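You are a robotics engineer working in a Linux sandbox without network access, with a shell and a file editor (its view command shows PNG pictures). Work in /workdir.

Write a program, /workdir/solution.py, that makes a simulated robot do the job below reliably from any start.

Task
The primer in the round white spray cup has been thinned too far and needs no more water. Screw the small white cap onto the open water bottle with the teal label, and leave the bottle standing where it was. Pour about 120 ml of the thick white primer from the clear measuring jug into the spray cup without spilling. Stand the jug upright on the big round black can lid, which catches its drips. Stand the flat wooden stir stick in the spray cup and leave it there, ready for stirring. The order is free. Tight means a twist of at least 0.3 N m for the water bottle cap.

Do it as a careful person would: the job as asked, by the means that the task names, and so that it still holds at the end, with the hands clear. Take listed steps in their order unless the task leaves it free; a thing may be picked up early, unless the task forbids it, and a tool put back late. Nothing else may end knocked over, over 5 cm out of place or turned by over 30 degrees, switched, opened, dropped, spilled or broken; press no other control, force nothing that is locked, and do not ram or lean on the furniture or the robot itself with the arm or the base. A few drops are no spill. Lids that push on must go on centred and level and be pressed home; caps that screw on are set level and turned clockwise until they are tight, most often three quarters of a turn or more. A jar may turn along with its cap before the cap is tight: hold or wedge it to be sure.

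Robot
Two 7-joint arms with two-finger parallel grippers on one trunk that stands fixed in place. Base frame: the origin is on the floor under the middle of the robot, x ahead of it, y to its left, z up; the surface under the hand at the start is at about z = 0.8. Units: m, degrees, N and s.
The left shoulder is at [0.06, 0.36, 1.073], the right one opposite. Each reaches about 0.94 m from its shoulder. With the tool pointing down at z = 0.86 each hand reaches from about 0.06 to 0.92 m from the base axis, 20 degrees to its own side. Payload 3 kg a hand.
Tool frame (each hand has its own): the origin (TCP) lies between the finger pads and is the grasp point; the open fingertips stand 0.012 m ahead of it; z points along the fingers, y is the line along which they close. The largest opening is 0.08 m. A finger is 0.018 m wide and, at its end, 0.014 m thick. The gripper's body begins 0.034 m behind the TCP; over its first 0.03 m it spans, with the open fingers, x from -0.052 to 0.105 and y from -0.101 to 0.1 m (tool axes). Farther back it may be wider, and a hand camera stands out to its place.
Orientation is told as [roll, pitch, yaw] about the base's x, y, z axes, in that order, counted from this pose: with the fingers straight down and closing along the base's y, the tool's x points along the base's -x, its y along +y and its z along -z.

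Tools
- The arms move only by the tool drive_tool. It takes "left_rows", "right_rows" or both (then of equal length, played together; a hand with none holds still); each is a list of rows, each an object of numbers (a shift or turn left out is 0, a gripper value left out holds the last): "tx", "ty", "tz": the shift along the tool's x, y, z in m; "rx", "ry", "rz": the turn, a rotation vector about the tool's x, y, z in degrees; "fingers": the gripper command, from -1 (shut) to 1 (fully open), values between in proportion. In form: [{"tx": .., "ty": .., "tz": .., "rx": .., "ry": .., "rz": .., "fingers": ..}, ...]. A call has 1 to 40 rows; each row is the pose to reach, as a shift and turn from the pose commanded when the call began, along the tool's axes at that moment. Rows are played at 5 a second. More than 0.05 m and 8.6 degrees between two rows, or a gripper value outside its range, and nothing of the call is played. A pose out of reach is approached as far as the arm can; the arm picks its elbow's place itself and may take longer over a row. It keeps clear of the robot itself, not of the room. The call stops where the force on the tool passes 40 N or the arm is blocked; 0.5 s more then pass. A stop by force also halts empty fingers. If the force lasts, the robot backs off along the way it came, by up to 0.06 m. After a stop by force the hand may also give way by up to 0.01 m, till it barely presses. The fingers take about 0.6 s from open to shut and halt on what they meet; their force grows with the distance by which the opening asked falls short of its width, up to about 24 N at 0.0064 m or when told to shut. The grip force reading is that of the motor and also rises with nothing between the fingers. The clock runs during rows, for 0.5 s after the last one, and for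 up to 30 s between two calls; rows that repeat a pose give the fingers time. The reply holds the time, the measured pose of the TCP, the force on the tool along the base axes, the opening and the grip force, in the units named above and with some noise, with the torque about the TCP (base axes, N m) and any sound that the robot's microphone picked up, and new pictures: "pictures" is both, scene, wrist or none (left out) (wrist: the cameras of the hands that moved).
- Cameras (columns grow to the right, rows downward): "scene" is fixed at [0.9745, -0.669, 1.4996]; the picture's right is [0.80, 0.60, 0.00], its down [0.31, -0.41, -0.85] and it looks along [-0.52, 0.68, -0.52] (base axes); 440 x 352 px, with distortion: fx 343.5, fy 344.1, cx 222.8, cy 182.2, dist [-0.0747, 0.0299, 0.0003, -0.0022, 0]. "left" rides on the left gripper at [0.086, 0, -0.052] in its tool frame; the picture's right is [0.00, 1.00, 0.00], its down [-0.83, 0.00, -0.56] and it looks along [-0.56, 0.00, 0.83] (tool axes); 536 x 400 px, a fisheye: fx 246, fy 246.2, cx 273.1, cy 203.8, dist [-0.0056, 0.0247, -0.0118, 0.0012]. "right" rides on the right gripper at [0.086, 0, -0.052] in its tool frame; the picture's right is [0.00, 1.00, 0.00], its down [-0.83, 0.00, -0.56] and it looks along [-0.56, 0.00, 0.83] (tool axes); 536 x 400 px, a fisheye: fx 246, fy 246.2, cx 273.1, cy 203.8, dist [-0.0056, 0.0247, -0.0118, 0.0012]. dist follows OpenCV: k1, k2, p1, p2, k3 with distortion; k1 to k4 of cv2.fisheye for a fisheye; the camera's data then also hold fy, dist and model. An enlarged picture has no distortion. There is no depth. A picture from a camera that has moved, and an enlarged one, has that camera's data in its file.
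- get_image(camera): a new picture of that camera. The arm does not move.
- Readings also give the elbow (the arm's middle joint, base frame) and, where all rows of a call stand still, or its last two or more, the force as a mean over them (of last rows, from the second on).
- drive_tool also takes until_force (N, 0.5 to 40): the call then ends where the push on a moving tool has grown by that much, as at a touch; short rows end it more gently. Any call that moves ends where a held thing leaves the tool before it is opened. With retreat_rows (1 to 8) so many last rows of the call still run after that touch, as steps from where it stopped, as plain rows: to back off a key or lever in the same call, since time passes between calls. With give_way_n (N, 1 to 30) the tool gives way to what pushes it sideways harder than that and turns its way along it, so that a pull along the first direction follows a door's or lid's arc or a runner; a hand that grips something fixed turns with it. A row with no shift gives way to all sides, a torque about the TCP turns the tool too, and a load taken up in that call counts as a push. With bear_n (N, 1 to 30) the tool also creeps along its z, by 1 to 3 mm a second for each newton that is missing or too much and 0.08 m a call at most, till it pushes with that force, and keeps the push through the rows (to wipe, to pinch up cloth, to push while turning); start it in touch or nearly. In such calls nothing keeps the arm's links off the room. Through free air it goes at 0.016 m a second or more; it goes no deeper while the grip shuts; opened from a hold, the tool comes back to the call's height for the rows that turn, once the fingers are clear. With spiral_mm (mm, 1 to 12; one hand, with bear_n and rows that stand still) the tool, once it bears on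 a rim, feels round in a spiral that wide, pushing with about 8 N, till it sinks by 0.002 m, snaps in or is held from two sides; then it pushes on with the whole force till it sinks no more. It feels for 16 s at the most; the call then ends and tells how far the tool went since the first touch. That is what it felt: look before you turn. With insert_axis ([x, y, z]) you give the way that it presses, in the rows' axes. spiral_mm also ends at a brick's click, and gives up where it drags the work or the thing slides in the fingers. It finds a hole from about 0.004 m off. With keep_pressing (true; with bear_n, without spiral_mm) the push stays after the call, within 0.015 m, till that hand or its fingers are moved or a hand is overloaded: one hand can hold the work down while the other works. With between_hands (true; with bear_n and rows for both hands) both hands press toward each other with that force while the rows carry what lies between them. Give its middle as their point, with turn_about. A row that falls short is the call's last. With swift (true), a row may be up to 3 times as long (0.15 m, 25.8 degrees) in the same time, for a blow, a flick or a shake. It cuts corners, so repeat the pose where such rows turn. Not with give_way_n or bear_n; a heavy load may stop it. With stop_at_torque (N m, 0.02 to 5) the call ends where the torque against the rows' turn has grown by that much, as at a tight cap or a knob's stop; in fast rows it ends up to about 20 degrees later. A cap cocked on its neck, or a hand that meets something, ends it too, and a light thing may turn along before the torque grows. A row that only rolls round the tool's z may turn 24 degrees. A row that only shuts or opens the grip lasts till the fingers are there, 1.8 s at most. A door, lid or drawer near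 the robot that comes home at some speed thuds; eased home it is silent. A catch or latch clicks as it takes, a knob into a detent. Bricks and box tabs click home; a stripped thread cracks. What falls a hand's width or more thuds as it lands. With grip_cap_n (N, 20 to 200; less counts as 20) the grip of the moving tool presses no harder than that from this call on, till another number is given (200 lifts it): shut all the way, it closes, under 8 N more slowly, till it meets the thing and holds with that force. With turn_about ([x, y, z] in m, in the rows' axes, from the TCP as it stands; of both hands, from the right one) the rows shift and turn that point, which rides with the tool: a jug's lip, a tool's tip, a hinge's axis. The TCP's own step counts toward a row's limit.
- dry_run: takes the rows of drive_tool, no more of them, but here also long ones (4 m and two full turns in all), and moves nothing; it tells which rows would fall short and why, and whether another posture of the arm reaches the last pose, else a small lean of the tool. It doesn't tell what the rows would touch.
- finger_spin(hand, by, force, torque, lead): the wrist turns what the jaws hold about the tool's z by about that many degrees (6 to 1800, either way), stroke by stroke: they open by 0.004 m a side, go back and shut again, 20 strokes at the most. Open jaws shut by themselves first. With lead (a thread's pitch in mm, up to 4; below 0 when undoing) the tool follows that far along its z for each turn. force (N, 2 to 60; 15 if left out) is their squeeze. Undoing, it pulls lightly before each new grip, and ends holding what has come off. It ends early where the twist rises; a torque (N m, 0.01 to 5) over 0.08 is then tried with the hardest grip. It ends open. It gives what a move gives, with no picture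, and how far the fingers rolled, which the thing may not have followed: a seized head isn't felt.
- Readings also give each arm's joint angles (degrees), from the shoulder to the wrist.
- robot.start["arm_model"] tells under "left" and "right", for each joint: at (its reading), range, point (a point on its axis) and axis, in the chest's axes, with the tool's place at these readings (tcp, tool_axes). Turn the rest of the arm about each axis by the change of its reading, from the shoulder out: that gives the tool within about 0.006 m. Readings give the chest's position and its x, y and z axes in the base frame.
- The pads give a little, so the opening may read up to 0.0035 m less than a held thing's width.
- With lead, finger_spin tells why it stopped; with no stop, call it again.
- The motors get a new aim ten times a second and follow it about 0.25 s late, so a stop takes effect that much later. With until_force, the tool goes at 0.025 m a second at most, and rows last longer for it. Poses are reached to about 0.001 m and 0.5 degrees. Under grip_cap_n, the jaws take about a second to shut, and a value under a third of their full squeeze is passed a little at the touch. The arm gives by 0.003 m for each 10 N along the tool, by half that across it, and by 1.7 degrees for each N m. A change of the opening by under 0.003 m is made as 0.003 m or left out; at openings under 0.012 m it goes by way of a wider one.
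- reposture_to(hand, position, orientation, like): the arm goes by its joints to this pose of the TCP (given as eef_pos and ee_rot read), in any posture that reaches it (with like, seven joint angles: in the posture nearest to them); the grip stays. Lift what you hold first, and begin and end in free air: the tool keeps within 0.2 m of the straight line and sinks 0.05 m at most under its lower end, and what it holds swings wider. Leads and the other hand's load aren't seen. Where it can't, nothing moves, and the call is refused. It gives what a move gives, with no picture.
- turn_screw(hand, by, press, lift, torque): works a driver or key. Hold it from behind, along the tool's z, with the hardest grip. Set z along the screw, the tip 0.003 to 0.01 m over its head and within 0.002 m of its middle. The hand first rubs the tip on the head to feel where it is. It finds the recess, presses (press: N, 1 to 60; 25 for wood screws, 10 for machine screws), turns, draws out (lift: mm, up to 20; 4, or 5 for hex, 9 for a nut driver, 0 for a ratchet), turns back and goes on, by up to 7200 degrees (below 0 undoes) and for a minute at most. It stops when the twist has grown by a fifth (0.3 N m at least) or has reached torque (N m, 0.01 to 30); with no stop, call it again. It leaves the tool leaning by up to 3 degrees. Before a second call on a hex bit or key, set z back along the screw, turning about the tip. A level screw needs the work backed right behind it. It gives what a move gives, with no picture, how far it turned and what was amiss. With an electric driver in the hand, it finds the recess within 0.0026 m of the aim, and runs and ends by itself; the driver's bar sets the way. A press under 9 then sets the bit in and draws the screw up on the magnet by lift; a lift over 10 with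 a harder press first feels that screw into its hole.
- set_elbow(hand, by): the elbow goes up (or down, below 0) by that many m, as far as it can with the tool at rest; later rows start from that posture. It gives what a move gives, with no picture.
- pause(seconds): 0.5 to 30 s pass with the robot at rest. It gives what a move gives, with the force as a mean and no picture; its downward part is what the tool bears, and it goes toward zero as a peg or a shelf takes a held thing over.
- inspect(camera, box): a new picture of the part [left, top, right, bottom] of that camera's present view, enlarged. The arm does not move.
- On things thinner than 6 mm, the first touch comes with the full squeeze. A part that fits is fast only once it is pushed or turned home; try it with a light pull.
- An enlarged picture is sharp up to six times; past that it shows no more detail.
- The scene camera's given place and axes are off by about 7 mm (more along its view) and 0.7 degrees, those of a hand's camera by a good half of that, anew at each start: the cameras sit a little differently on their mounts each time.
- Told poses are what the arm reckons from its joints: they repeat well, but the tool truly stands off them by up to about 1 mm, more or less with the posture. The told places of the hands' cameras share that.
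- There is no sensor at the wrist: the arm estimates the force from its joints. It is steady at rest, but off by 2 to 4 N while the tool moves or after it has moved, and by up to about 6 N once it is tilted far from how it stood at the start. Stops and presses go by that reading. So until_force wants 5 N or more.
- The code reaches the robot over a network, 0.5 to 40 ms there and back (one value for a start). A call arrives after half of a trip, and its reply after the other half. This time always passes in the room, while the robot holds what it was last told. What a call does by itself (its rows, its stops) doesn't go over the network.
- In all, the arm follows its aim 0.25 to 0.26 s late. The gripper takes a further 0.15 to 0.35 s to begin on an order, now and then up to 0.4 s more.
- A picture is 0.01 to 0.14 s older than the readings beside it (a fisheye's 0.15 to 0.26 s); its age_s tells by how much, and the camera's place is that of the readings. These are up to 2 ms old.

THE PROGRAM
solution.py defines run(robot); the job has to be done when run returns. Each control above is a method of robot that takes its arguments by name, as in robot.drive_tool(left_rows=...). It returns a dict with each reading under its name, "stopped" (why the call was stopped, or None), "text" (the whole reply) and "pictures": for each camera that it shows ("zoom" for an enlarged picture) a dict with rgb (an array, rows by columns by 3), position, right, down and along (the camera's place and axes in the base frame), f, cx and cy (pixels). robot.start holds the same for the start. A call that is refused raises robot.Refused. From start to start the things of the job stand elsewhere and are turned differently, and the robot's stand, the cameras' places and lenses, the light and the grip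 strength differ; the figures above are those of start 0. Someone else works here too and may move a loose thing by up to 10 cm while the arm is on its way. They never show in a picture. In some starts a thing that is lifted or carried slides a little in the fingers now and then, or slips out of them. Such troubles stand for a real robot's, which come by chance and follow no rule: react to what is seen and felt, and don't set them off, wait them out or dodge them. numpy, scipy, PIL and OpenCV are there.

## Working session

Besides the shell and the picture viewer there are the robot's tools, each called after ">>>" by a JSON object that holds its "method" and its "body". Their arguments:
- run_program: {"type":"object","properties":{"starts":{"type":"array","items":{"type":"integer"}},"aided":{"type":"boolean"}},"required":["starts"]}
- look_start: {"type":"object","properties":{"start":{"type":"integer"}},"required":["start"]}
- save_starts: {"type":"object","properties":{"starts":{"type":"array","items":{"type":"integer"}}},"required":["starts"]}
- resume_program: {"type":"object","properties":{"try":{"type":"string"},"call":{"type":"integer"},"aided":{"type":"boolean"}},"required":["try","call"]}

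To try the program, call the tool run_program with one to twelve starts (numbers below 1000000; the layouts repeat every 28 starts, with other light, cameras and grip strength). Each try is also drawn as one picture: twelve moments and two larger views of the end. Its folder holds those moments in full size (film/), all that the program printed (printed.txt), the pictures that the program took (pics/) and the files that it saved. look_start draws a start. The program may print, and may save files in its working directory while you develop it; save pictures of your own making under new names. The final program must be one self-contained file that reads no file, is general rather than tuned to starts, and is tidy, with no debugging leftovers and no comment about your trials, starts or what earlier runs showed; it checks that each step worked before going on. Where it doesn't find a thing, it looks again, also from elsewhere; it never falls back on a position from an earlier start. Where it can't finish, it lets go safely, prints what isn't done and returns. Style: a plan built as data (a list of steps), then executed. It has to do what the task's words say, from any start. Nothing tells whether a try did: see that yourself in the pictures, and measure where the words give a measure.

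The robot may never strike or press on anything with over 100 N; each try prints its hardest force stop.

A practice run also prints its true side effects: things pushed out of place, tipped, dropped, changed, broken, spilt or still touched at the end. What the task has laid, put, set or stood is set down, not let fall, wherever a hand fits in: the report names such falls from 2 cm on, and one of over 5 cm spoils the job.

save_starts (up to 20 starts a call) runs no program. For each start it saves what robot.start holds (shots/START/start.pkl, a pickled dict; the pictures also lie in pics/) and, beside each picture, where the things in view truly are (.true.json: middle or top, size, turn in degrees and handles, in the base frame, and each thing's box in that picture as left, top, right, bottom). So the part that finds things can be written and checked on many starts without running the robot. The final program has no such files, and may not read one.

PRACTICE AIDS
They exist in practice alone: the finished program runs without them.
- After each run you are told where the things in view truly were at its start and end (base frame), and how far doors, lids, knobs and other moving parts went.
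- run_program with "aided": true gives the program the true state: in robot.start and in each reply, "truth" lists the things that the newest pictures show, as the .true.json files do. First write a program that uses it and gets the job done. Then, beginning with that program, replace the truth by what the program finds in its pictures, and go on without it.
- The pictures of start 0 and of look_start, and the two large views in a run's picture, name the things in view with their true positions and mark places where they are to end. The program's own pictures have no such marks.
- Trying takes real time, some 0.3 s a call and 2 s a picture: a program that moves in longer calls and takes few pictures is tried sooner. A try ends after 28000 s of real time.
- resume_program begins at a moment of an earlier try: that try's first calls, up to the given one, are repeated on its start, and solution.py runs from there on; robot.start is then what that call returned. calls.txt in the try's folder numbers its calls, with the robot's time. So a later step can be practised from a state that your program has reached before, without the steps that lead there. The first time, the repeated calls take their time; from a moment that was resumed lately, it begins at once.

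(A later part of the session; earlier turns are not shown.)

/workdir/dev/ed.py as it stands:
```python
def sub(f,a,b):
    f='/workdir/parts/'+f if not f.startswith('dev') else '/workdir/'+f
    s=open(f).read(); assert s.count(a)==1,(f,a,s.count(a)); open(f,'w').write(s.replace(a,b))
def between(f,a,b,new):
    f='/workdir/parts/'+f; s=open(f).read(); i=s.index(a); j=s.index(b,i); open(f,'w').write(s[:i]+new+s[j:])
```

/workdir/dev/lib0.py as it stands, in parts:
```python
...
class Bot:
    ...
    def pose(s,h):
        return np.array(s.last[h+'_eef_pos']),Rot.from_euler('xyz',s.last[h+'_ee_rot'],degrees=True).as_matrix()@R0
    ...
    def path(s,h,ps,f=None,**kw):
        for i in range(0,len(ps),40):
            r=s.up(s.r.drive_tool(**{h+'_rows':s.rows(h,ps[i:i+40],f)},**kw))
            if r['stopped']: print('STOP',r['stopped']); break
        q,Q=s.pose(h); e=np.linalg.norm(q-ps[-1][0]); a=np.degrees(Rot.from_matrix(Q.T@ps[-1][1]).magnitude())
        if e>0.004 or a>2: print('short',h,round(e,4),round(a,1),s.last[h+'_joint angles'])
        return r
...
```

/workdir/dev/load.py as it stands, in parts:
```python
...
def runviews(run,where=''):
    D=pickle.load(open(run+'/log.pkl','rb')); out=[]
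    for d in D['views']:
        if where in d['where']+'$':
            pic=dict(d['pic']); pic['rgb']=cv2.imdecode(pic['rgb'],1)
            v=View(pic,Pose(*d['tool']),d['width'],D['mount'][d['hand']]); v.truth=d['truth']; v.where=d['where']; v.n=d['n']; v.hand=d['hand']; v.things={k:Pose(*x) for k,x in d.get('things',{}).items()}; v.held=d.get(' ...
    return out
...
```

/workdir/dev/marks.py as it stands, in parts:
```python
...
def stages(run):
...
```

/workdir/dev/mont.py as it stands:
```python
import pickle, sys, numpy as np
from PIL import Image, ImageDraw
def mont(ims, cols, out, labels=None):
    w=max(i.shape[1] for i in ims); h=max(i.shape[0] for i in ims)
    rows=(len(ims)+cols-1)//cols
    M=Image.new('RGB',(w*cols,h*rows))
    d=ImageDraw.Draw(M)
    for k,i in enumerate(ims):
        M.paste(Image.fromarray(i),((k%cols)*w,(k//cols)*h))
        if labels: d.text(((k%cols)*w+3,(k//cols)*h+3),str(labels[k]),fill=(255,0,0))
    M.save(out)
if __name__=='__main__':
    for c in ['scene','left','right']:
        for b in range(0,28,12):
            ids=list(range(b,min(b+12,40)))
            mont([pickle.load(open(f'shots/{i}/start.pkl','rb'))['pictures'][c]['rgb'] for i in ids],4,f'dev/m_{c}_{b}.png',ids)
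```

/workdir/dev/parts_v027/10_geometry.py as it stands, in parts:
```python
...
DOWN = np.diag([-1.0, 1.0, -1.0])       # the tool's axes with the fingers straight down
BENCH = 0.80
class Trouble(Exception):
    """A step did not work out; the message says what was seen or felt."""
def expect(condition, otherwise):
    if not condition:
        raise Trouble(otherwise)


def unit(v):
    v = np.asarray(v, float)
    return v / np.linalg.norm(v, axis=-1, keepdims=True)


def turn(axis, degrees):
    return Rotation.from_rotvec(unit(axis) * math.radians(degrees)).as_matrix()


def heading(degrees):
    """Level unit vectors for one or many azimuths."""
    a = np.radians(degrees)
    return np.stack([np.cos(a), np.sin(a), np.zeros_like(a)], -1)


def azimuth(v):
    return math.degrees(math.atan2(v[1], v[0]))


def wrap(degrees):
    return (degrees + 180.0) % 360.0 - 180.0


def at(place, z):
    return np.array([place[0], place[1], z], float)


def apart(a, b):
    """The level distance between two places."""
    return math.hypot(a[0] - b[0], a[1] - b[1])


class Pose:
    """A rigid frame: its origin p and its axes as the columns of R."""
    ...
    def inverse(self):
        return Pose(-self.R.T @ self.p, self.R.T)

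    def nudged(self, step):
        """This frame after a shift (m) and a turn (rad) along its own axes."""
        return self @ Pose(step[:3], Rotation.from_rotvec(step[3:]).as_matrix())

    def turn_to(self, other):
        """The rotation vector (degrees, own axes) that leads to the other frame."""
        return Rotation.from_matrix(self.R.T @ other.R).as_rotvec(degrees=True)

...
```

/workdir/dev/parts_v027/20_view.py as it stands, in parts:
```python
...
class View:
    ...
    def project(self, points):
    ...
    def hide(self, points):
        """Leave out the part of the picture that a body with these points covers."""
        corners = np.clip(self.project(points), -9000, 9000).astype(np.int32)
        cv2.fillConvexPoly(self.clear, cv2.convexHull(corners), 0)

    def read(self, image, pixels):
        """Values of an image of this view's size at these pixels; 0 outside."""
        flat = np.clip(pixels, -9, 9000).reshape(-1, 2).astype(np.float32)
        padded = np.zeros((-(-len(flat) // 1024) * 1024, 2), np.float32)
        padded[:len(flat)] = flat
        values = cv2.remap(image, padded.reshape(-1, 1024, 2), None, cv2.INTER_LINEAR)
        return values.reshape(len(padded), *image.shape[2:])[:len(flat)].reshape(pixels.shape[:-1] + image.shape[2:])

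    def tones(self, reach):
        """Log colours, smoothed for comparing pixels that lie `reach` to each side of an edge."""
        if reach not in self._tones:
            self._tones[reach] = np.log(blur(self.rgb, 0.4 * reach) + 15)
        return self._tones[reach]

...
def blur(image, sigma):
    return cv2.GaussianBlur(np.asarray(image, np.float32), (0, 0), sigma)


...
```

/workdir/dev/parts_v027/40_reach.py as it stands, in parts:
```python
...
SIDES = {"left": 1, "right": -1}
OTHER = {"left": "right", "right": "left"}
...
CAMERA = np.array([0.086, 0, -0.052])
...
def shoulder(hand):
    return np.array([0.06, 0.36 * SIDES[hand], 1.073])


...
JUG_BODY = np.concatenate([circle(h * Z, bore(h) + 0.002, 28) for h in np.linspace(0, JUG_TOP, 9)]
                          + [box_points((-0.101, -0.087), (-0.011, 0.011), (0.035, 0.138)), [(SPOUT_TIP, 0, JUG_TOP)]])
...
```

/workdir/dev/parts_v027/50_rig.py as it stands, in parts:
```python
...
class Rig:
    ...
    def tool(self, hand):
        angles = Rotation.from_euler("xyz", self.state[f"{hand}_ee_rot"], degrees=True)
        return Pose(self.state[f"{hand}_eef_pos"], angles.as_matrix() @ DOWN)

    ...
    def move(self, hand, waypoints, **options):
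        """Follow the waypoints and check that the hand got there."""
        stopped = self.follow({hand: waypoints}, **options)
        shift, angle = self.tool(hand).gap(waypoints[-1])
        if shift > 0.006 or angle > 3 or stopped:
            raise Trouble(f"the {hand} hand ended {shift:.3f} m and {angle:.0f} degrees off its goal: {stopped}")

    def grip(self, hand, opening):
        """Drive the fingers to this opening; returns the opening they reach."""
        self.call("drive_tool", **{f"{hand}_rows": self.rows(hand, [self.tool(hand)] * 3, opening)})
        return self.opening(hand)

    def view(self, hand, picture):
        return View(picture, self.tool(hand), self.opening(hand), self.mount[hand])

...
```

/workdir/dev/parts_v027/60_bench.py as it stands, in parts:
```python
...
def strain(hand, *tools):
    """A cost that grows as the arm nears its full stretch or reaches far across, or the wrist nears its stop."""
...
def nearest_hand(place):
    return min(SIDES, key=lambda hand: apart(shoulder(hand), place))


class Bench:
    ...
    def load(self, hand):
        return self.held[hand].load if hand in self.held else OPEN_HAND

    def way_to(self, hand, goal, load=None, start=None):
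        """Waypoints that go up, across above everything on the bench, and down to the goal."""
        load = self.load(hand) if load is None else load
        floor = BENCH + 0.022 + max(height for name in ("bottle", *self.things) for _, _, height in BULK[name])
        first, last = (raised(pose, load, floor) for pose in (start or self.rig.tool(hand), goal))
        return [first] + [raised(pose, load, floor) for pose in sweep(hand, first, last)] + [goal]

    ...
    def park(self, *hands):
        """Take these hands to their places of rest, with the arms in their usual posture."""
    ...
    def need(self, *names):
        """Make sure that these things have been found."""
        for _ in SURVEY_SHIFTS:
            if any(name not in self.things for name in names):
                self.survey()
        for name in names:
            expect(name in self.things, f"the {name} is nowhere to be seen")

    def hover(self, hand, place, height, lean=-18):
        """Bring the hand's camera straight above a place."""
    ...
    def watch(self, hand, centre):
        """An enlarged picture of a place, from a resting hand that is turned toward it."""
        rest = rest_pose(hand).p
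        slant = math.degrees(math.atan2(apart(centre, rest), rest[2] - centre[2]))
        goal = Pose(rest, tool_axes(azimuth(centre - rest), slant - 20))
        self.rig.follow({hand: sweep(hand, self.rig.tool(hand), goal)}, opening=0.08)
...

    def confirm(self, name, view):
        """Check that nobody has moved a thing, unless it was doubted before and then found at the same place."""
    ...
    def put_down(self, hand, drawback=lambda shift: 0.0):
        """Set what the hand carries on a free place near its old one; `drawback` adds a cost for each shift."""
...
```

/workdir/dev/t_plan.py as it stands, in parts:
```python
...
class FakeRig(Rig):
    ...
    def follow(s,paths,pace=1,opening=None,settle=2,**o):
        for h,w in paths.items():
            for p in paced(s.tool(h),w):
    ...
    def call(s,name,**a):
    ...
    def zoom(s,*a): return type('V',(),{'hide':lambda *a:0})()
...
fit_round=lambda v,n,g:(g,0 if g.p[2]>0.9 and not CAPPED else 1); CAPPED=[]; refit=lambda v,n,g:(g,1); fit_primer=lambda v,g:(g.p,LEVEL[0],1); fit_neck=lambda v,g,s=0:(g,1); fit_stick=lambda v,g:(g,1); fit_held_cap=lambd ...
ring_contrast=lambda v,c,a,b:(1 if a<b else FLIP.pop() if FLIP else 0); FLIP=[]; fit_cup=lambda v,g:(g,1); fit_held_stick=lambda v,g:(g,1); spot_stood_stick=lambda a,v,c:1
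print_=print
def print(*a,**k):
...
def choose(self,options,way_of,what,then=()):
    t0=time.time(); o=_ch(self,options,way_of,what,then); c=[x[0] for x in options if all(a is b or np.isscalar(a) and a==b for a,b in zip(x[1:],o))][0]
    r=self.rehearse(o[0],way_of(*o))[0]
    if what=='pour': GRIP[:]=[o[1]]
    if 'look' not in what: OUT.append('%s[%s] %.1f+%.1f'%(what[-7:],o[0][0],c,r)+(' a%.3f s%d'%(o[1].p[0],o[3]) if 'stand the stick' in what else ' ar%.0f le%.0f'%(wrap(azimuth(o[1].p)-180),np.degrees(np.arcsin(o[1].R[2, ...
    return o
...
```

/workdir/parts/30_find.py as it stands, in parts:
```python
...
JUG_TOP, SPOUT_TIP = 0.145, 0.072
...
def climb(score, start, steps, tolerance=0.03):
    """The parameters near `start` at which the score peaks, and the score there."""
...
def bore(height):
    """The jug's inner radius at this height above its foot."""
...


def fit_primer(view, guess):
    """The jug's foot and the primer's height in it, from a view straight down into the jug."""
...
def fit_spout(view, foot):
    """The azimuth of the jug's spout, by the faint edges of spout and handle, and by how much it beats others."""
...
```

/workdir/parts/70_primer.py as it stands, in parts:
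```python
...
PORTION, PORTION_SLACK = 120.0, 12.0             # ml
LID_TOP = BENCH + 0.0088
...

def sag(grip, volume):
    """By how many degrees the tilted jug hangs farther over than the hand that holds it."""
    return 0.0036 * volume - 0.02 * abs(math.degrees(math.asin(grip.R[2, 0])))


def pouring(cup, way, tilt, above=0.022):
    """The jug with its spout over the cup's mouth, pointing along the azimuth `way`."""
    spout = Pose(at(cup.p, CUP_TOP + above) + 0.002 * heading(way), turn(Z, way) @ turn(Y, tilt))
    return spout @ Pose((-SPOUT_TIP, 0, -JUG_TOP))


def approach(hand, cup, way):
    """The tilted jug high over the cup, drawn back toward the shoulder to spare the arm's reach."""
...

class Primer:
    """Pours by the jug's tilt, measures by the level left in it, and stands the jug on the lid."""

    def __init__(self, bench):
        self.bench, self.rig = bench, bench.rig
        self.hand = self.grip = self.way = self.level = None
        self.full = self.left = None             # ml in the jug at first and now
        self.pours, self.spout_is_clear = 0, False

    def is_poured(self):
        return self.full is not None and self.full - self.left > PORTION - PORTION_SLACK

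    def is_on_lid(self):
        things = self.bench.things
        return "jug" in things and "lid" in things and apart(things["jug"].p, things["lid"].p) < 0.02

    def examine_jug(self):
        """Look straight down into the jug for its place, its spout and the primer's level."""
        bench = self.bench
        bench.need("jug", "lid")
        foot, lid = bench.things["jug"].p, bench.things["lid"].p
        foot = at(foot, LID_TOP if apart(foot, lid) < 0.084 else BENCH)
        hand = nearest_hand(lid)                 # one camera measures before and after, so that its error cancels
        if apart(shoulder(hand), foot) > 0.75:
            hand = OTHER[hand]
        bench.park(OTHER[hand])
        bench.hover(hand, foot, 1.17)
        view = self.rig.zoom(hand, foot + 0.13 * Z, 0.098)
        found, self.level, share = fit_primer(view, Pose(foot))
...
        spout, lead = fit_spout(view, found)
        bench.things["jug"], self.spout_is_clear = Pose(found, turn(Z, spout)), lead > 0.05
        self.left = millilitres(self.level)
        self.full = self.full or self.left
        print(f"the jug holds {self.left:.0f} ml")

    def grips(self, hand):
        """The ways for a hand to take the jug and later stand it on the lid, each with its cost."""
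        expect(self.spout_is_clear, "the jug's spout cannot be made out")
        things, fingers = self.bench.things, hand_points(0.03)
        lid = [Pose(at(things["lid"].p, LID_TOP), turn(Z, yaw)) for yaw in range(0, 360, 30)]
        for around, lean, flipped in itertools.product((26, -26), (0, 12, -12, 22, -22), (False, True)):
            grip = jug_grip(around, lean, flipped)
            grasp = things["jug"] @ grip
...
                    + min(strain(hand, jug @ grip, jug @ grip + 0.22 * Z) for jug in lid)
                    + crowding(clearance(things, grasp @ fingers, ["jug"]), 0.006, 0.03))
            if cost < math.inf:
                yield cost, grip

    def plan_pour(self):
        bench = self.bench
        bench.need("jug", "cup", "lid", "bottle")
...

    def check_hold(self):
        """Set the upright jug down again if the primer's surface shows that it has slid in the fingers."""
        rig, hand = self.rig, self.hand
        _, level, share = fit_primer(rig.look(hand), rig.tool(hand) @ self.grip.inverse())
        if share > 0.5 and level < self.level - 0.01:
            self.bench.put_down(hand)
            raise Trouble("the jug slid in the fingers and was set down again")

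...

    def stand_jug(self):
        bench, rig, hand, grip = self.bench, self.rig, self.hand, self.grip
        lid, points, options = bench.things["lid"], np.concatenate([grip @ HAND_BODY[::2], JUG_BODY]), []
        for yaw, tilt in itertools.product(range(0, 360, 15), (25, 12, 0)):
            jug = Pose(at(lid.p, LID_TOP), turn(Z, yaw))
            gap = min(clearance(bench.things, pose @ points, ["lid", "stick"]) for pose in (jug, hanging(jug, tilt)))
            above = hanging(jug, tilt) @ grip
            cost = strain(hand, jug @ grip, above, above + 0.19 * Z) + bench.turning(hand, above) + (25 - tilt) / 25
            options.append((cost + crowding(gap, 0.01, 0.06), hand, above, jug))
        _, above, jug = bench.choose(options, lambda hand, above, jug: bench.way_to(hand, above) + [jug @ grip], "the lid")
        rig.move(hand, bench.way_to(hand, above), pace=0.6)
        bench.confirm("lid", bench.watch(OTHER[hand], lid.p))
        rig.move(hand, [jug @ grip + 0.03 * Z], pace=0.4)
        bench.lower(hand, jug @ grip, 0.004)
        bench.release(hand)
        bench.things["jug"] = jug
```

View /tmp/a.png

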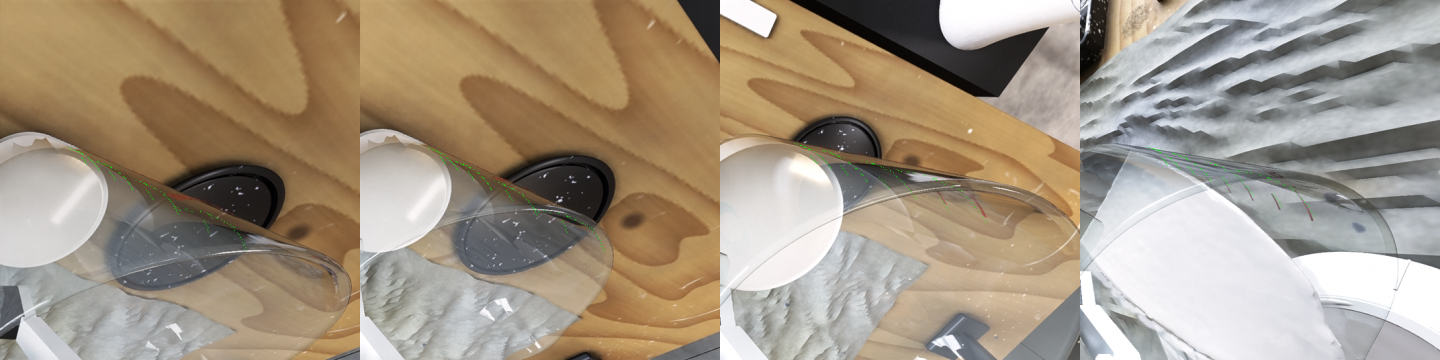

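```bash
cd /workdir; cat > parts/45_liquid.py <<'EOF'


# ----------------------------------------------------------------------------- primer in the jug

JUG_FLOOR = 0.0046
CREST = (0.0578, 0.145)                          # the radius and height at which the primer runs over into the spout
SCALE_MIDDLE = np.array([0, 0.056, 0.09])


def millilitres(level):
    """What the upright jug holds up to this height."""
    low, high = bore(JUG_FLOOR), bore(level)
    return 1e6 * math.pi * (level - JUG_FLOOR) * (low * low + low * high + high * high) / 3


def kept_at(tilt):
    """What stays in the jug (ml) when it is tilted this far toward its spout."""
    heights = np.linspace(JUG_FLOOR, CREST[1], 300)
    radius = bore(heights)
    shore = np.clip((CREST[0] - (CREST[1] - heights) / math.tan(math.radians(tilt))) / radius, -1, 1)
    wet = radius ** 2 * (np.arccos(shore) - shore * np.sqrt(1 - shore ** 2))
    return 1e6 * wet.mean() * (CREST[1] - JUG_FLOOR)


def tilt_keeping(volume):
    tilts = np.arange(88.0, 20.0, -0.5)
    return float(np.interp(volume, [kept_at(tilt) for tilt in tilts], tilts))


def scale_marks():
    """Points on the red lines and figures of the jug's scale."""
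    ink, levels = np.zeros((725, 250), np.uint8), np.linspace(0, JUG_TOP, 725)       # a column is 0.2 degrees wide
    for volume in range(125, 1001, 125):
        row = len(ink) - int(np.searchsorted(millilitres(levels), volume))
        cv2.line(ink, (3, row), (50 if volume % 250 else 89, row), 1, 3)
        if volume % 250 == 0:
            text, size = ("1000 ml", 0.89) if volume == 1000 else (str(volume), 1.19)
            cv2.putText(ink, text, (99, row + round(10 * size)), cv2.FONT_HERSHEY_SIMPLEX, size, 1, 2)
    rows, columns = np.argwhere(ink)[::3].T
    heights = levels[-rows, None]
    return (bore(heights) + 0.002) * heading(68.3 + 0.2 * columns) + heights * Z


SCALE_MARKS = scale_marks()


def fit_scale(view, guess):
    """The jug's pose near `guess`, by the marks of its scale, and the share of them that show there."""
    redness = np.clip(view.tones(2) @ (1, -2, 1), 0, 0.6) * view.clear
    pixel = view.focal[0] / np.linalg.norm(guess @ SCALE_MIDDLE - view.pose.p)

    def placed(step):
        return guess @ Pose(SCALE_MIDDLE).nudged(step) @ Pose(-SCALE_MIDDLE)

    def strokes(width):
        image = blur(redness, width * pixel) - blur(redness, (2 * width + 0.001) * pixel)
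        return lambda step: 100 * view.read(image, view.project(placed(step) @ SCALE_MARKS))

    coarse = strokes(0.0015)
    slips = itertools.product(np.arange(-0.012, 0.013, 0.003), [0], np.arange(-0.021, 0.006, 0.002), [0],
                              np.radians(range(-8, 9, 4)), [0])
    step = max(slips, key=lambda slip: coarse(slip).mean())
    for width in (0.0015, 0.0007, 0.0003, 0.0003):
        ink = strokes(width)
        step, _ = climb(lambda step: ink(step).mean(), step, width * np.repeat((1, 15), 3))
    return placed(step), np.mean(ink(step) > 1.5)
EOF
cat > dev/t_marks5.py <<'EOF'
exec(open('/workdir/dev/load.py').read()); exec('def stages'+open('/workdir/dev/marks.py').read().split('def stages')[1])
data=[]
for run in sorted(glob.glob('runs/%s_*'%sys.argv[1])):
    S=stages(run); o=[]; t0=time.time()
    for k,(v,g) in enumerate(S[:12]):
        f,sc=fit_scale(v,g); c=g.inverse()@v.pose.p; d=g.inverse()@f
        if k==0: o.append('%.2f t%s r%s'%(unit(c-SCALE_MIDDLE)[1],(1000*(d@SCALE_MIDDLE-SCALE_MIDDLE)).round(1),Pose().turn_to(d).round(1)))
        o.append('%.1f(%.0f)'%(Pose().turn_to(d)[1],100*sc))
    v,g=S[7 if len(S)>7 else -1]; bad=[fit_scale(v,g@Pose(R=turn(Z,a))+s)[1] for a,s in ((-60,0*X),(50,0*X),(0,0.035*g.R[:,0]))]
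    print(run[-3:],*o,'| wrong',np.round(bad,2),'%.2fs'%((time.time()-t0)/15))
EOF
python dev/t_marks5.py 028; grep -n -B12 "slid in" runs/028_start102/log.txt | grep inhand
```

```text
102 -0.00 t[ 15.9   2.7 -22.8] r[-2.4 18.3 -1.2] 18.3(21) 10.9(23) 4.7(12) 15.7(21) 16.0(21) 16.4(21) 10.3(23) 17.6(23) 31.9(23) 37.4(20) 22.9(22) 32.6(18) | wrong [0.02 0.   0.18] 0.18s
116 -0.94 t[-0.9 -3.2  1.2] r[ 0.1 -0.2 -0.6] -0.2(65) -0.1(71) 0.6(72) 1.4(72) -0.2(65) -0.3(65) -0.2(74) -0.2(78) -0.2(83) -0.5(79) -0.4(82) 0.0(80) | wrong [0.   0.24 0.53] 0.16s
118 -0.89 t[-1.3 -1.2  1.8] r[-0.3  0.4  0.5] 0.4(50) -0.2(70) 0.0(70) 0.2(70) -0.9(65) -0.9(63) -0.8(70) -0.8(72) -0.8(74) -0.8(75) -0.8(79) -0.9(77) | wrong [0.   0.27 0.08] 0.17s
120 -0.91 t[-0.2 -0.1  0.9] r[-0.3  0.2  0.2] 0.2(48) 0.0(65) 0.3(66) 0.5(66) -0.5(58) -0.5(58) -0.6(59) -0.5(64) -0.6(68) -0.5(69) -0.6(72) -1.2(71) | wrong [0.15 0.   0.25] 0.17s
122 0.47 t[-0.  -0.3  0.9] r[0.8 0.1 0.5] 0.1(34) 0.2(36) 0.6(38) 0.7(41) 0.2(79) -0.6(80) -0.6(76) -0.6(75) -0.7(74) -0.6(76) -0.5(79) -0.5(83) | wrong [0.09 0.13 0.29] 0.17s
127 -0.93 t[-2.1 -0.5  2. ] r[ 0.5 -0.1  0.2] -0.1(56) -0.3(66) 3.6(67) 3.7(67) 0.0(58) -0.1(56) -0.4(55) -1.2(54) -1.1(56) -1.1(64) -1.1(58) -0.8(56) | wrong [0.14 0.   0.28] 0.16s
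138 -0.94 t[-1.1 -1.7  2.6] r[ 0.3 -0.1 -0.7] -0.1(61) -0.0(70) 1.2(70) 1.3(70) 1.5(67) 0.6(66) 0.3(66) -0.2(75) -0.2(78) -0.1(85) 0.0(81) 0.2(72) | wrong [0.   0.21 0.1 ] 0.16s
141 -0.93 t[-1.4 -1.3  1.3] r[-0.4 -0.1  0.5] -0.1(61) -0.1(71) 0.4(71) 0.9(72) -0.1(66) -0.2(72) -0.3(79) -0.2(82) -0.2(85) -0.2(84) -0.1(83) 0.6(83) | wrong [0.   0.05 0.11] 0.15s
154 0.74 t[ 2.2 -0.1  2. ] r[0.3 0.2 0.8] 0.2(93) 0.2(94) 2.3(94) 4.1(92) -0.3(93) -0.3(91) -0.4(93) -0.4(94) -0.3(94) -0.3(95) -0.4(94) -0.4(95) | wrong [0.   0.   0.17] 0.14s
161 0.76 t[ 1.2 -0.3  0.7] r[ 0.3 -0.1  0.4] -0.1(69) -0.4(70) 6.0(67) 5.8(81) -0.6(82) -0.7(83) -0.8(82) -0.8(83) -0.9(84) -0.9(80) -0.9(75) -0.3(87) | wrong [0.   0.23 0.14] 0.15s
38-  inhand jug [ 6 41 68] t0
40-  inhand jug [ 6 41 68] t0
42-  inhand jug [ 6 40 69] t0
44-  inhand jug [ 6 40 69] t0
46-  inhand jug [ 6 40 69] t0
48-  inhand jug [ 6 40 69] t0
```

```bash
cd /workdir; sed -i 's/^JUG_FLOOR = 0.0046/JUG_FLOOR = 0.005/' parts/45_liquid.py; cat > dev/t_crest.py <<'EOF'
exec(open('/workdir/dev/load.py').read()); exec('def stages'+open('/workdir/dev/marks.py').read().split('def stages')[1])
def tool_of(r,h): return Pose(r[h+'_eef_pos'],Rotation.from_euler('xyz',r[h+'_ee_rot'],degrees=True).as_matrix()@DOWN)
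def reading(v):
    foot,lid=v.things['jug'].p,v.things['lid'].p; foot=at(foot,LID_TOP if apart(foot,lid)<0.084 else BENCH)
    return millilitres(fit_primer(v,Pose(foot))[1])
rows=[]
for run in sorted(sum([glob.glob('runs/%s_*'%b) for b in sys.argv[1:]],[])):
    try:
        D=pickle.load(open(run+'/log.pkl','rb')); L=D['log']; V=runviews(run)
        i=[i for i,c in enumerate(L) if c['name']=='pause' and c['args']['seconds']>=10][0]
        d=[v for v in V if v.n>i and v.held][0]; hand=list(d.held)[0]
    except Exception as e: continue
    jug0=[v for v in V if v.n<i and 'jug' in v.things][-1].things['jug']; grip=jug0.inverse()@Pose(*d.held[hand][1:])
    if abs(abs(wrap(azimuth(grip.p)-180))-26)>4: continue
    g=tool_of(L[i]['read'],hand)@grip.inverse(); told=np.degrees(np.arccos(g.R[2,2])); seen=np.nan
    z=[v for v in V if v.where.startswith('tip_jug') and v.hand==hand and v.n<=i+2]
    if z:
        f,s=fit_scale(z[-1],z[-1].tool@grip.inverse())
        if s>0.42: seen=np.degrees(np.arccos((tool_of(L[i]['read'],hand)@z[-1].tool.inverse()@f).R[2,2]))
    tops=[v for v in V if v.where.endswith(('examine_jug','more_views','gauge'))]
    nxt=min([k for k,c in enumerate(L) if k>i and c['where'].startswith('take_jug')]+[1e9])
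    last=max(v.n for v in tops if v.n<i); prev=max([k for k,c in enumerate(L) if k<last and c['where'].startswith('take_jug')]+[0])
    after=[v for v in tops if i<v.n<nxt]; main=after[0].hand
    b={h:np.mean([reading(v) for v in tops if prev<v.n<i and v.hand==h] or [np.nan]) for h in SIDES}
    rows.append((run[5:],told,seen,b[main],np.nanmean(list(b.values())),reading(after[0]),unit(grip@CAMERA-SCALE_MIDDLE)[1],1000*(JUG_TOP-(f.inverse()@z[-1].tool).p[2]) if seen==seen else np.nan,1000*(JUG_TOP-grip.p[2])))
pickle.dump(rows,open('/tmp/crest.pkl','wb'))
EOF
cat > dev/t_crest2.py <<'EOF'
exec(open('/workdir/dev/load.py').read())
rows=pickle.load(open('/tmp/crest.pkl','rb'))
import warnings; warnings.simplefilter('ignore')
def res(p,use):
    global CREST; CREST=tuple(p[:2]/1000)
    return np.array([(kept_at(r[2] if r[2]==r[2] else r[1]-p[2])-(r[5]+r[4]-r[3]))/(1 if r[2]==r[2] else 2) for r in use])
S=[r for r in rows if r[2]==r[2]]; p0=np.array([*np.multiply(CREST,1000),0.5])
for name,use in(('seen',S),('all',rows)):
    o=optimize.least_squares(lambda p:np.r_[res(p,use),(p[2]-0.5)*3],p0,loss='soft_l1',f_scale=4,diff_step=1e-3); print(name,len(use),o.x,'rms seen',res(o.x,S).std(),res(o.x,S).mean())
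p=o.x if len(sys.argv)<2 else p0
for r,e in zip(S,res(p,S)): print(r[0],'told %.2f seen %.2f full %.0f avg %.0f left %.0f face %.2f depth %.1f of %.1f'%r[1:],'poured %.0f resid %+.1f'%(r[3]-r[5],e))
print('unseen resid',np.sort(2*res(p,[r for r in rows if r[2]!=r[2]])).round())
EOF
python dev/t_crest.py 017 020 025 027 028 2>&1 | grep -v -i warn; python dev/t_crest2.py
```

```text
Traceback (most recent call last):
  File "/workdir/dev/t_crest.py", line 23, in <module>
    after=[v for v in tops if i<v.n<nxt]; main=after[0].hand
                                               ~~~~~^^^
IndexError: list index out of rangeTraceback (most recent call last):
  File "/workdir/dev/t_crest2.py", line 2, in <module>
    rows=pickle.load(open('/tmp/crest.pkl','rb'))
                     ~~~~^^^^^^^^^^^^^^^^^^^^^^^
FileNotFoundError: [Errno 2] No such file or directory: '/tmp/crest.pkl'
```

```bash
cd /workdir; sed -i 's/^    after=\[v for v in tops if i<v.n<nxt\]; main=after\[0\].hand/    after=[v for v in tops if i<v.n<nxt]\n    if not after or "127" in run and "025" in run: continue\n    main=after[0].hand/' dev/t_crest.py; python -W ignore dev/t_crest.py 017 020 025 027 028; python dev/t_crest2.py
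```

```text
seen 9 [ 53.8239 129.6824   0.5   ] rms seen 5.300761451829521 0.6673781734305982
all 49 [ 55.7479 133.8773   0.5104] rms seen 5.524807254804445 0.4424391862226034
028_start116 told 65.87 seen 65.67 full 360 avg 364 left 217 face -0.93 depth 24.8 of 24.2 poured 143 resid +8.7
028_start118 told 65.93 seen 65.24 full 354 avg 355 left 236 face -0.89 depth 31.6 of 28.1 poured 117 resid -1.5
028_start120 told 63.74 seen 63.41 full 391 avg 393 left 261 face -0.89 depth 29.3 of 28.1 poured 130 resid +4.9
028_start122 told 65.48 seen 64.96 full 363 avg 362 left 247 face 0.51 depth 29.6 of 28.6 poured 116 resid -4.8
028_start127 told 64.03 seen 63.24 full 389 avg 388 left 267 face -0.93 depth 23.2 of 24.6 poured 122 resid +2.9
028_start138 told 68.93 seen 68.83 full 311 avg 318 left 181 face -0.93 depth 25.3 of 23.1 poured 130 resid -7.2
028_start141 told 67.53 seen 67.37 full 330 avg 331 left 193 face -0.93 depth 25.3 of 23.4 poured 137 resid +8.1
028_start154 told 70.50 seen 70.15 full 282 avg 287 left 159 face 0.75 depth 21.2 of 19.5 poured 123 resid -3.1
028_start161 told 65.37 seen 64.48 full 370 avg 376 left 247 face 0.75 depth 20.0 of 20.0 poured 123 resid -4.0
unseen resid [-36. -34. -19. -18. -14. -11.  -9.  -7.  -6.  -6.  -6.  -5.  -3.  -3.  -2.  -2.  -2.  -1.   0.   1.   1.   1.   2.   2.   3.   3.   3.   4.   4.   5.   6.   7.   7.   8.   9.  10.  11.  12.  13.
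  21.]
```

```bash
cd /workdir; cat > /tmp/e4.py <<'EOF'
import sys; sys.path.insert(0,'dev')
from ed import *
sub('45_liquid.py','CREST = (0.0578, 0.145) ','CREST = (0.0557, 0.134) ')
f='70_primer.py'
between(f,'def sag(grip','def pouring(','')
s=open('parts/'+f).read()
a=s.index('class Primer:'); b=s.index('    def grips(self, hand):')
s=s[:a]+'''class Primer:
    """Pours by the jug's tilt, measures by the level left in it, and stands the jug on the lid."""

    def __init__(self, bench):
        self.bench, self.rig = bench, bench.rig
        self.hand = self.grip = self.way = None
        self.full = self.left = self.keep = None         # ml in the jug at first, now, and once the portion is out
        self.pours, self.spout_is_clear = 0, False

    def is_poured(self):
        return self.full is not None and self.full - self.left > PORTION - PORTION_SLACK

    def is_on_lid(self):
        things = self.bench.things
        return "jug" in things and "lid" in things and apart(things["jug"].p, things["lid"].p) < 0.02

    def gauge(self, hand):
        """Look straight down into the jug for its place and its spout; returns how much it holds."""
        bench, foot = self.bench, self.bench.things["jug"].p
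        foot = at(foot, LID_TOP if apart(foot, bench.things["lid"].p) < 0.084 else BENCH)
        bench.park(OTHER[hand])
        bench.hover(hand, foot, 1.17)
        view = self.rig.zoom(hand, foot + 0.13 * Z, 0.098)
        found, level, share = fit_primer(view, Pose(foot))
        expect(share > 0.7 and apart(found, foot) < 0.02, "the jug is not where it was")
        spout, lead = fit_spout(view, found)
        bench.things["jug"], self.spout_is_clear = Pose(found, turn(Z, spout)), lead > 0.05
        return millilitres(level)

    def examine_jug(self):
        """One camera measures before and after, so that its error cancels; the other helps to set the aim."""
        bench, readings = self.bench, []
        bench.need("jug", "lid")
        hand, foot = nearest_hand(bench.things["lid"].p), bench.things["jug"].p
        if apart(shoulder(hand), foot) > 0.75:
            hand = OTHER[hand]
        elif self.full is None:
            with contextlib.suppress(Trouble):
                readings.append(self.gauge(OTHER[hand]))
        self.left = self.gauge(hand)
        if self.full is None:
            self.full, self.keep = self.left, np.mean([*readings, self.left]) - PORTION
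        print(f"the jug holds {self.left:.0f} ml, so {self.full - self.left:.0f} ml have been poured")

'''+s[b:]
a=s.index('    def check_hold(self):'); b=s.index('    def stand_jug(self):')
s=s[:a]+'''    def seen_grip(self):
        """How the jug now lies in the fingers, by its scale; as it was taken, if the scale cannot be made out."""
        rig, hand = self.rig, self.hand
        guess = rig.tool(hand) @ self.grip.inverse()
        jug, share = fit_scale(rig.zoom(hand, guess @ SCALE_MIDDLE, 0.045), guess)
        return jug.inverse() @ rig.tool(hand) if share > 0.42 else self.grip

    def check_hold(self):
        """Set the jug down again if it has slid so far that the fingers have little of its wall left."""
        if JUG_TOP - self.seen_grip().p[2] < 0.015:
            self.bench.put_down(self.hand)
            raise Trouble("the jug slid in the fingers and was set down again")

    def tip_jug(self):
        """Tilt the jug over the cup just so far that the portion runs out, and wait until it has."""
        bench, rig, hand, grip = self.bench, self.rig, self.hand, self.grip
        cup = bench.things["cup"]
        keep = self.keep - 7 * max(0, self.pours - 1)        # aim lower where even a second pour fell short
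        ready, tilt, high = tilt_keeping(self.left) - 9, tilt_keeping(keep), approach(hand, cup, self.way) @ grip

        def tilted(*tilts, above=0.022):
            return [pouring(cup, self.way, tilt, above) @ grip for tilt in tilts]

        def check_cup():
            view = bench.watch(OTHER[hand], cup.p + 0.06 * Z)
            view.hide(rig.tool(hand) @ grip.inverse() @ JUG_BODY)
            bench.confirm("cup", view)

        rig.move(hand, bench.way_to(hand, high) + tilted(45, above=0.06), pace=0.6)
        check_cup()
        grip = self.seen_grip()
        rig.move(hand, tilted(ready), pace=0.3)
        check_cup()
        try:
            rig.move(hand, tilted(*np.linspace(ready, tilt - 1, 30)[1:]))
            for _ in range(4):                   # the last degree in short steps, since the arm tends to overshoot
                rig.call("pause", seconds=1)
                grip = self.seen_grip()
                if (rig.tool(hand) @ grip.inverse()).R[2, 2] > math.cos(math.radians(tilt - 0.2)):
                    rig.move(hand, tilted(tilt - 0.1))
            rig.call("pause", seconds=12)
            self.pours += 1
        finally:
            rig.follow({hand: tilted(ready)}, pace=0.25)
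            rig.call("pause", seconds=4)         # the last drips fall into the cup
        rig.move(hand, tilted(45, above=0.06) + [high], pace=0.4, settle=0)

'''+s[b:]
open('parts/'+f,'w').write(s)
sub(f,'''            cost = (abs(lean) / 60 + strain(hand, grasp, grasp + 0.23 * Z)
''','''            scale_edge_on = abs(unit(grip @ CAMERA - SCALE_MIDDLE)[1]) < 0.3
            cost = (abs(lean) / 60 + 0.8 * scale_edge_on + strain(hand, grasp, grasp + 0.23 * Z)
''')
EOF
cat dev/ed.py; python /tmp/e4.py; sed -n 1,36p parts/70_primer.py
sed -i "s/^ring_contrast=lambda/fit_scale=lambda v,g:(g,1); ring_contrast=lambda/; s/ ar%.0f le%.0f'%(wrap(azimuth(o\[1\].p)-180),/ face%.1f ar%.0f le%.0f'%(unit(o[1]@CAMERA-SCALE_MIDDLE)[1],wrap(azimuth(o[1].p)-180),/" dev/t_plan.py
(POUR=1 python dev/t_plan.py $(seq 0 13) > /tmp/p1.txt 2>&1 & POUR=1 python dev/t_plan.py $(seq 14 27) > /tmp/p2.txt 2>&1; wait); cat /tmp/p1.txt /tmp/p2.txt | sed 's/ | repo//g'
```

```text
def sub(f,a,b):
    f='/workdir/parts/'+f if not f.startswith('dev') else '/workdir/'+f
    s=open(f).read(); assert s.count(a)==1,(f,a,s.count(a)); open(f,'w').write(s.replace(a,b))
def between(f,a,b,new):
    f='/workdir/parts/'+f; s=open(f).read(); i=s.index(a); j=s.index(b,i); open(f,'w').write(s[:i]+new+s[j:])


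# ----------------------------------------------------------------------------- pouring the primer

PORTION, PORTION_SLACK = 120.0, 12.0             # ml
LID_TOP = BENCH + 0.0088


def jug_grip(around, lean, flipped):
    """The tool in the jug's frame when it pinches the wall `around` degrees from the handle."""
    out, height = heading(180 + around), JUG_TOP - (0.028 - 0.00035 * abs(lean))
    z = unit(-Z - 0.066 * out)
    y = unit(out - z * (out @ z)) * (-1 if flipped else 1)
    z = turn(y, lean) @ z
    return Pose((bore(height) + 0.001) * out + height * Z, np.column_stack([np.cross(y, z), y, z]))


def pouring(cup, way, tilt, above=0.022):
    """The jug with its spout over the cup's mouth, pointing along the azimuth `way`."""
    spout = Pose(at(cup.p, CUP_TOP + above) + 0.002 * heading(way), turn(Z, way) @ turn(Y, tilt))
    return spout @ Pose((-SPOUT_TIP, 0, -JUG_TOP))


def approach(hand, cup, way):
    """The tilted jug high over the cup, drawn back toward the shoulder to spare the arm's reach."""
    return pouring(cup, way, 45, 0.19) + 0.06 * heading(azimuth(shoulder(hand) - cup.p))


def hanging(jug, tilt):
    """The jug a little above this place; the more it is tilted, the less its weight pries at the fingers."""
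    return jug @ Pose((0.05, 0, 0.03), turn(Y, tilt)) @ Pose(-0.05 * X)


class Primer:
    """Pours by the jug's tilt, measures by the level left in it, and stands the jug on the lid."""

0 pour[l] 0.7+0.0 face-1.0 ar26 le-22 | the lid[l] 0.2+0.0 t25 1s
1 pour[l] 0.4+0.0 face-0.9 ar26 le0 | the lid[l] 0.0+0.0 t25 1s
2 pour[r] 0.9+0.0 face0.6 ar-26 le-12 | the lid[r] 0.7+0.0 t25 1s
3 pour[l] 0.0+0.0 face-0.9 ar26 le0 | the lid[l] 0.0+0.0 t25 1s
4 pour[l] 0.2+0.0 face-0.9 ar26 le0 | the lid[l] 0.4+0.0 t25 1s
5 pour[l] 0.0+0.0 face-0.7 ar-26 le0 | the lid[l] 0.1+0.0 t25 1s
6 pour[l] 0.3+0.0 face0.5 ar-26 le0 | the lid[l] 0.0+0.0 t25 1s
7 pour[r] 0.2+0.0 face0.5 ar-26 le0 | the lid[r] 0.4+0.0 t25 1s
8 pour[l] 0.1+0.0 face-0.9 ar26 le0 | the lid[l] 0.2+0.0 t25 1s
9 pour[l] 0.0+0.0 face-0.9 ar26 le0 | the lid[l] 0.4+0.0 t25 1s
10 pour[l] 0.0+0.0 face0.5 ar-26 le0 | the lid[l] 0.1+0.1 t25 1s
11 pour[r] 0.4+0.0 face-0.9 ar26 le0 | the lid[r] 0.5+0.0 t25 1s
12 pour[l] 0.0+0.0 face0.5 ar-26 le0 | the lid[l] 0.0+0.0 t25 1s
13 pour[l] 0.3+0.0 face-0.9 ar26 le-12 | the lid[l] 0.4+0.0 t25 1s
14 pour[r] 1.4+0.0 face0.8 ar-26 le-22 | the lid[r] 0.7+0.0 t25 1s
15 pour[l] 0.8+0.0 face0.8 ar-26 le-22 | the lid[l] 0.2+0.0 t25 1s
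16 pour[r] 0.4+0.0 face0.6 ar-26 le-12 | the lid[r] 0.1+0.0 t25 1s
17 pour[l] 0.0+0.0 face-0.9 ar26 le0 | the lid[l] 0.1+0.0 t25 1s
18 pour[r] 0.2+0.0 face-0.9 ar26 le0 | the lid[r] 0.8+0.0 t25 1s
19 pour[l] 0.0+0.0 face-0.9 ar26 le0 | the lid[l] 0.1+0.0 t25 1s
20 pour[l] 0.0+0.0 face-0.9 ar26 le0 | the lid[l] 0.1+0.0 t25 1s
21 pour[l] 0.9+0.0 face0.8 ar-26 le-22 | the lid[l] 0.0+0.0 t25 0s
22 pour[l] 0.0+0.0 face-0.7 ar-26 le0 | the lid[l] 0.0+0.0 t25 1s
23 pour[l] 0.0+0.0 face0.5 ar-26 le0 | the lid[l] 0.0+0.0 t25 1s
24 pour[l] 0.3+0.0 face-0.9 ar26 le-12 | the lid[l] 0.3+0.0 t25 1s
25 pour[r] 0.4+0.0 face0.6 ar-26 le-12 | the lid[r] 0.4+0.0 t25 1s
26 pour[r] 1.3+0.0 face-0.9 ar26 le-12 | the lid[r] 1.5+0.4 t25 1s
27 pour[l] 0.5+0.0 face-1.0 ar26 le-22 | the lid[l] 0.0+0.0 t25 1s
```

```bash
cd /workdir; python - <<'EOF'
import sys; sys.path.insert(0,'dev')
from ed import *
sub('70_primer.py','rig.move(hand, tilted(tilt - 0.1))','rig.move(hand, tilted(tilt - 0.1), pace=0.07)')
EOF
dev/build.sh dev/hooks.py; rm -rf dev/parts_v029; cp -r parts dev/parts_v029
```

```text
(no output)
```

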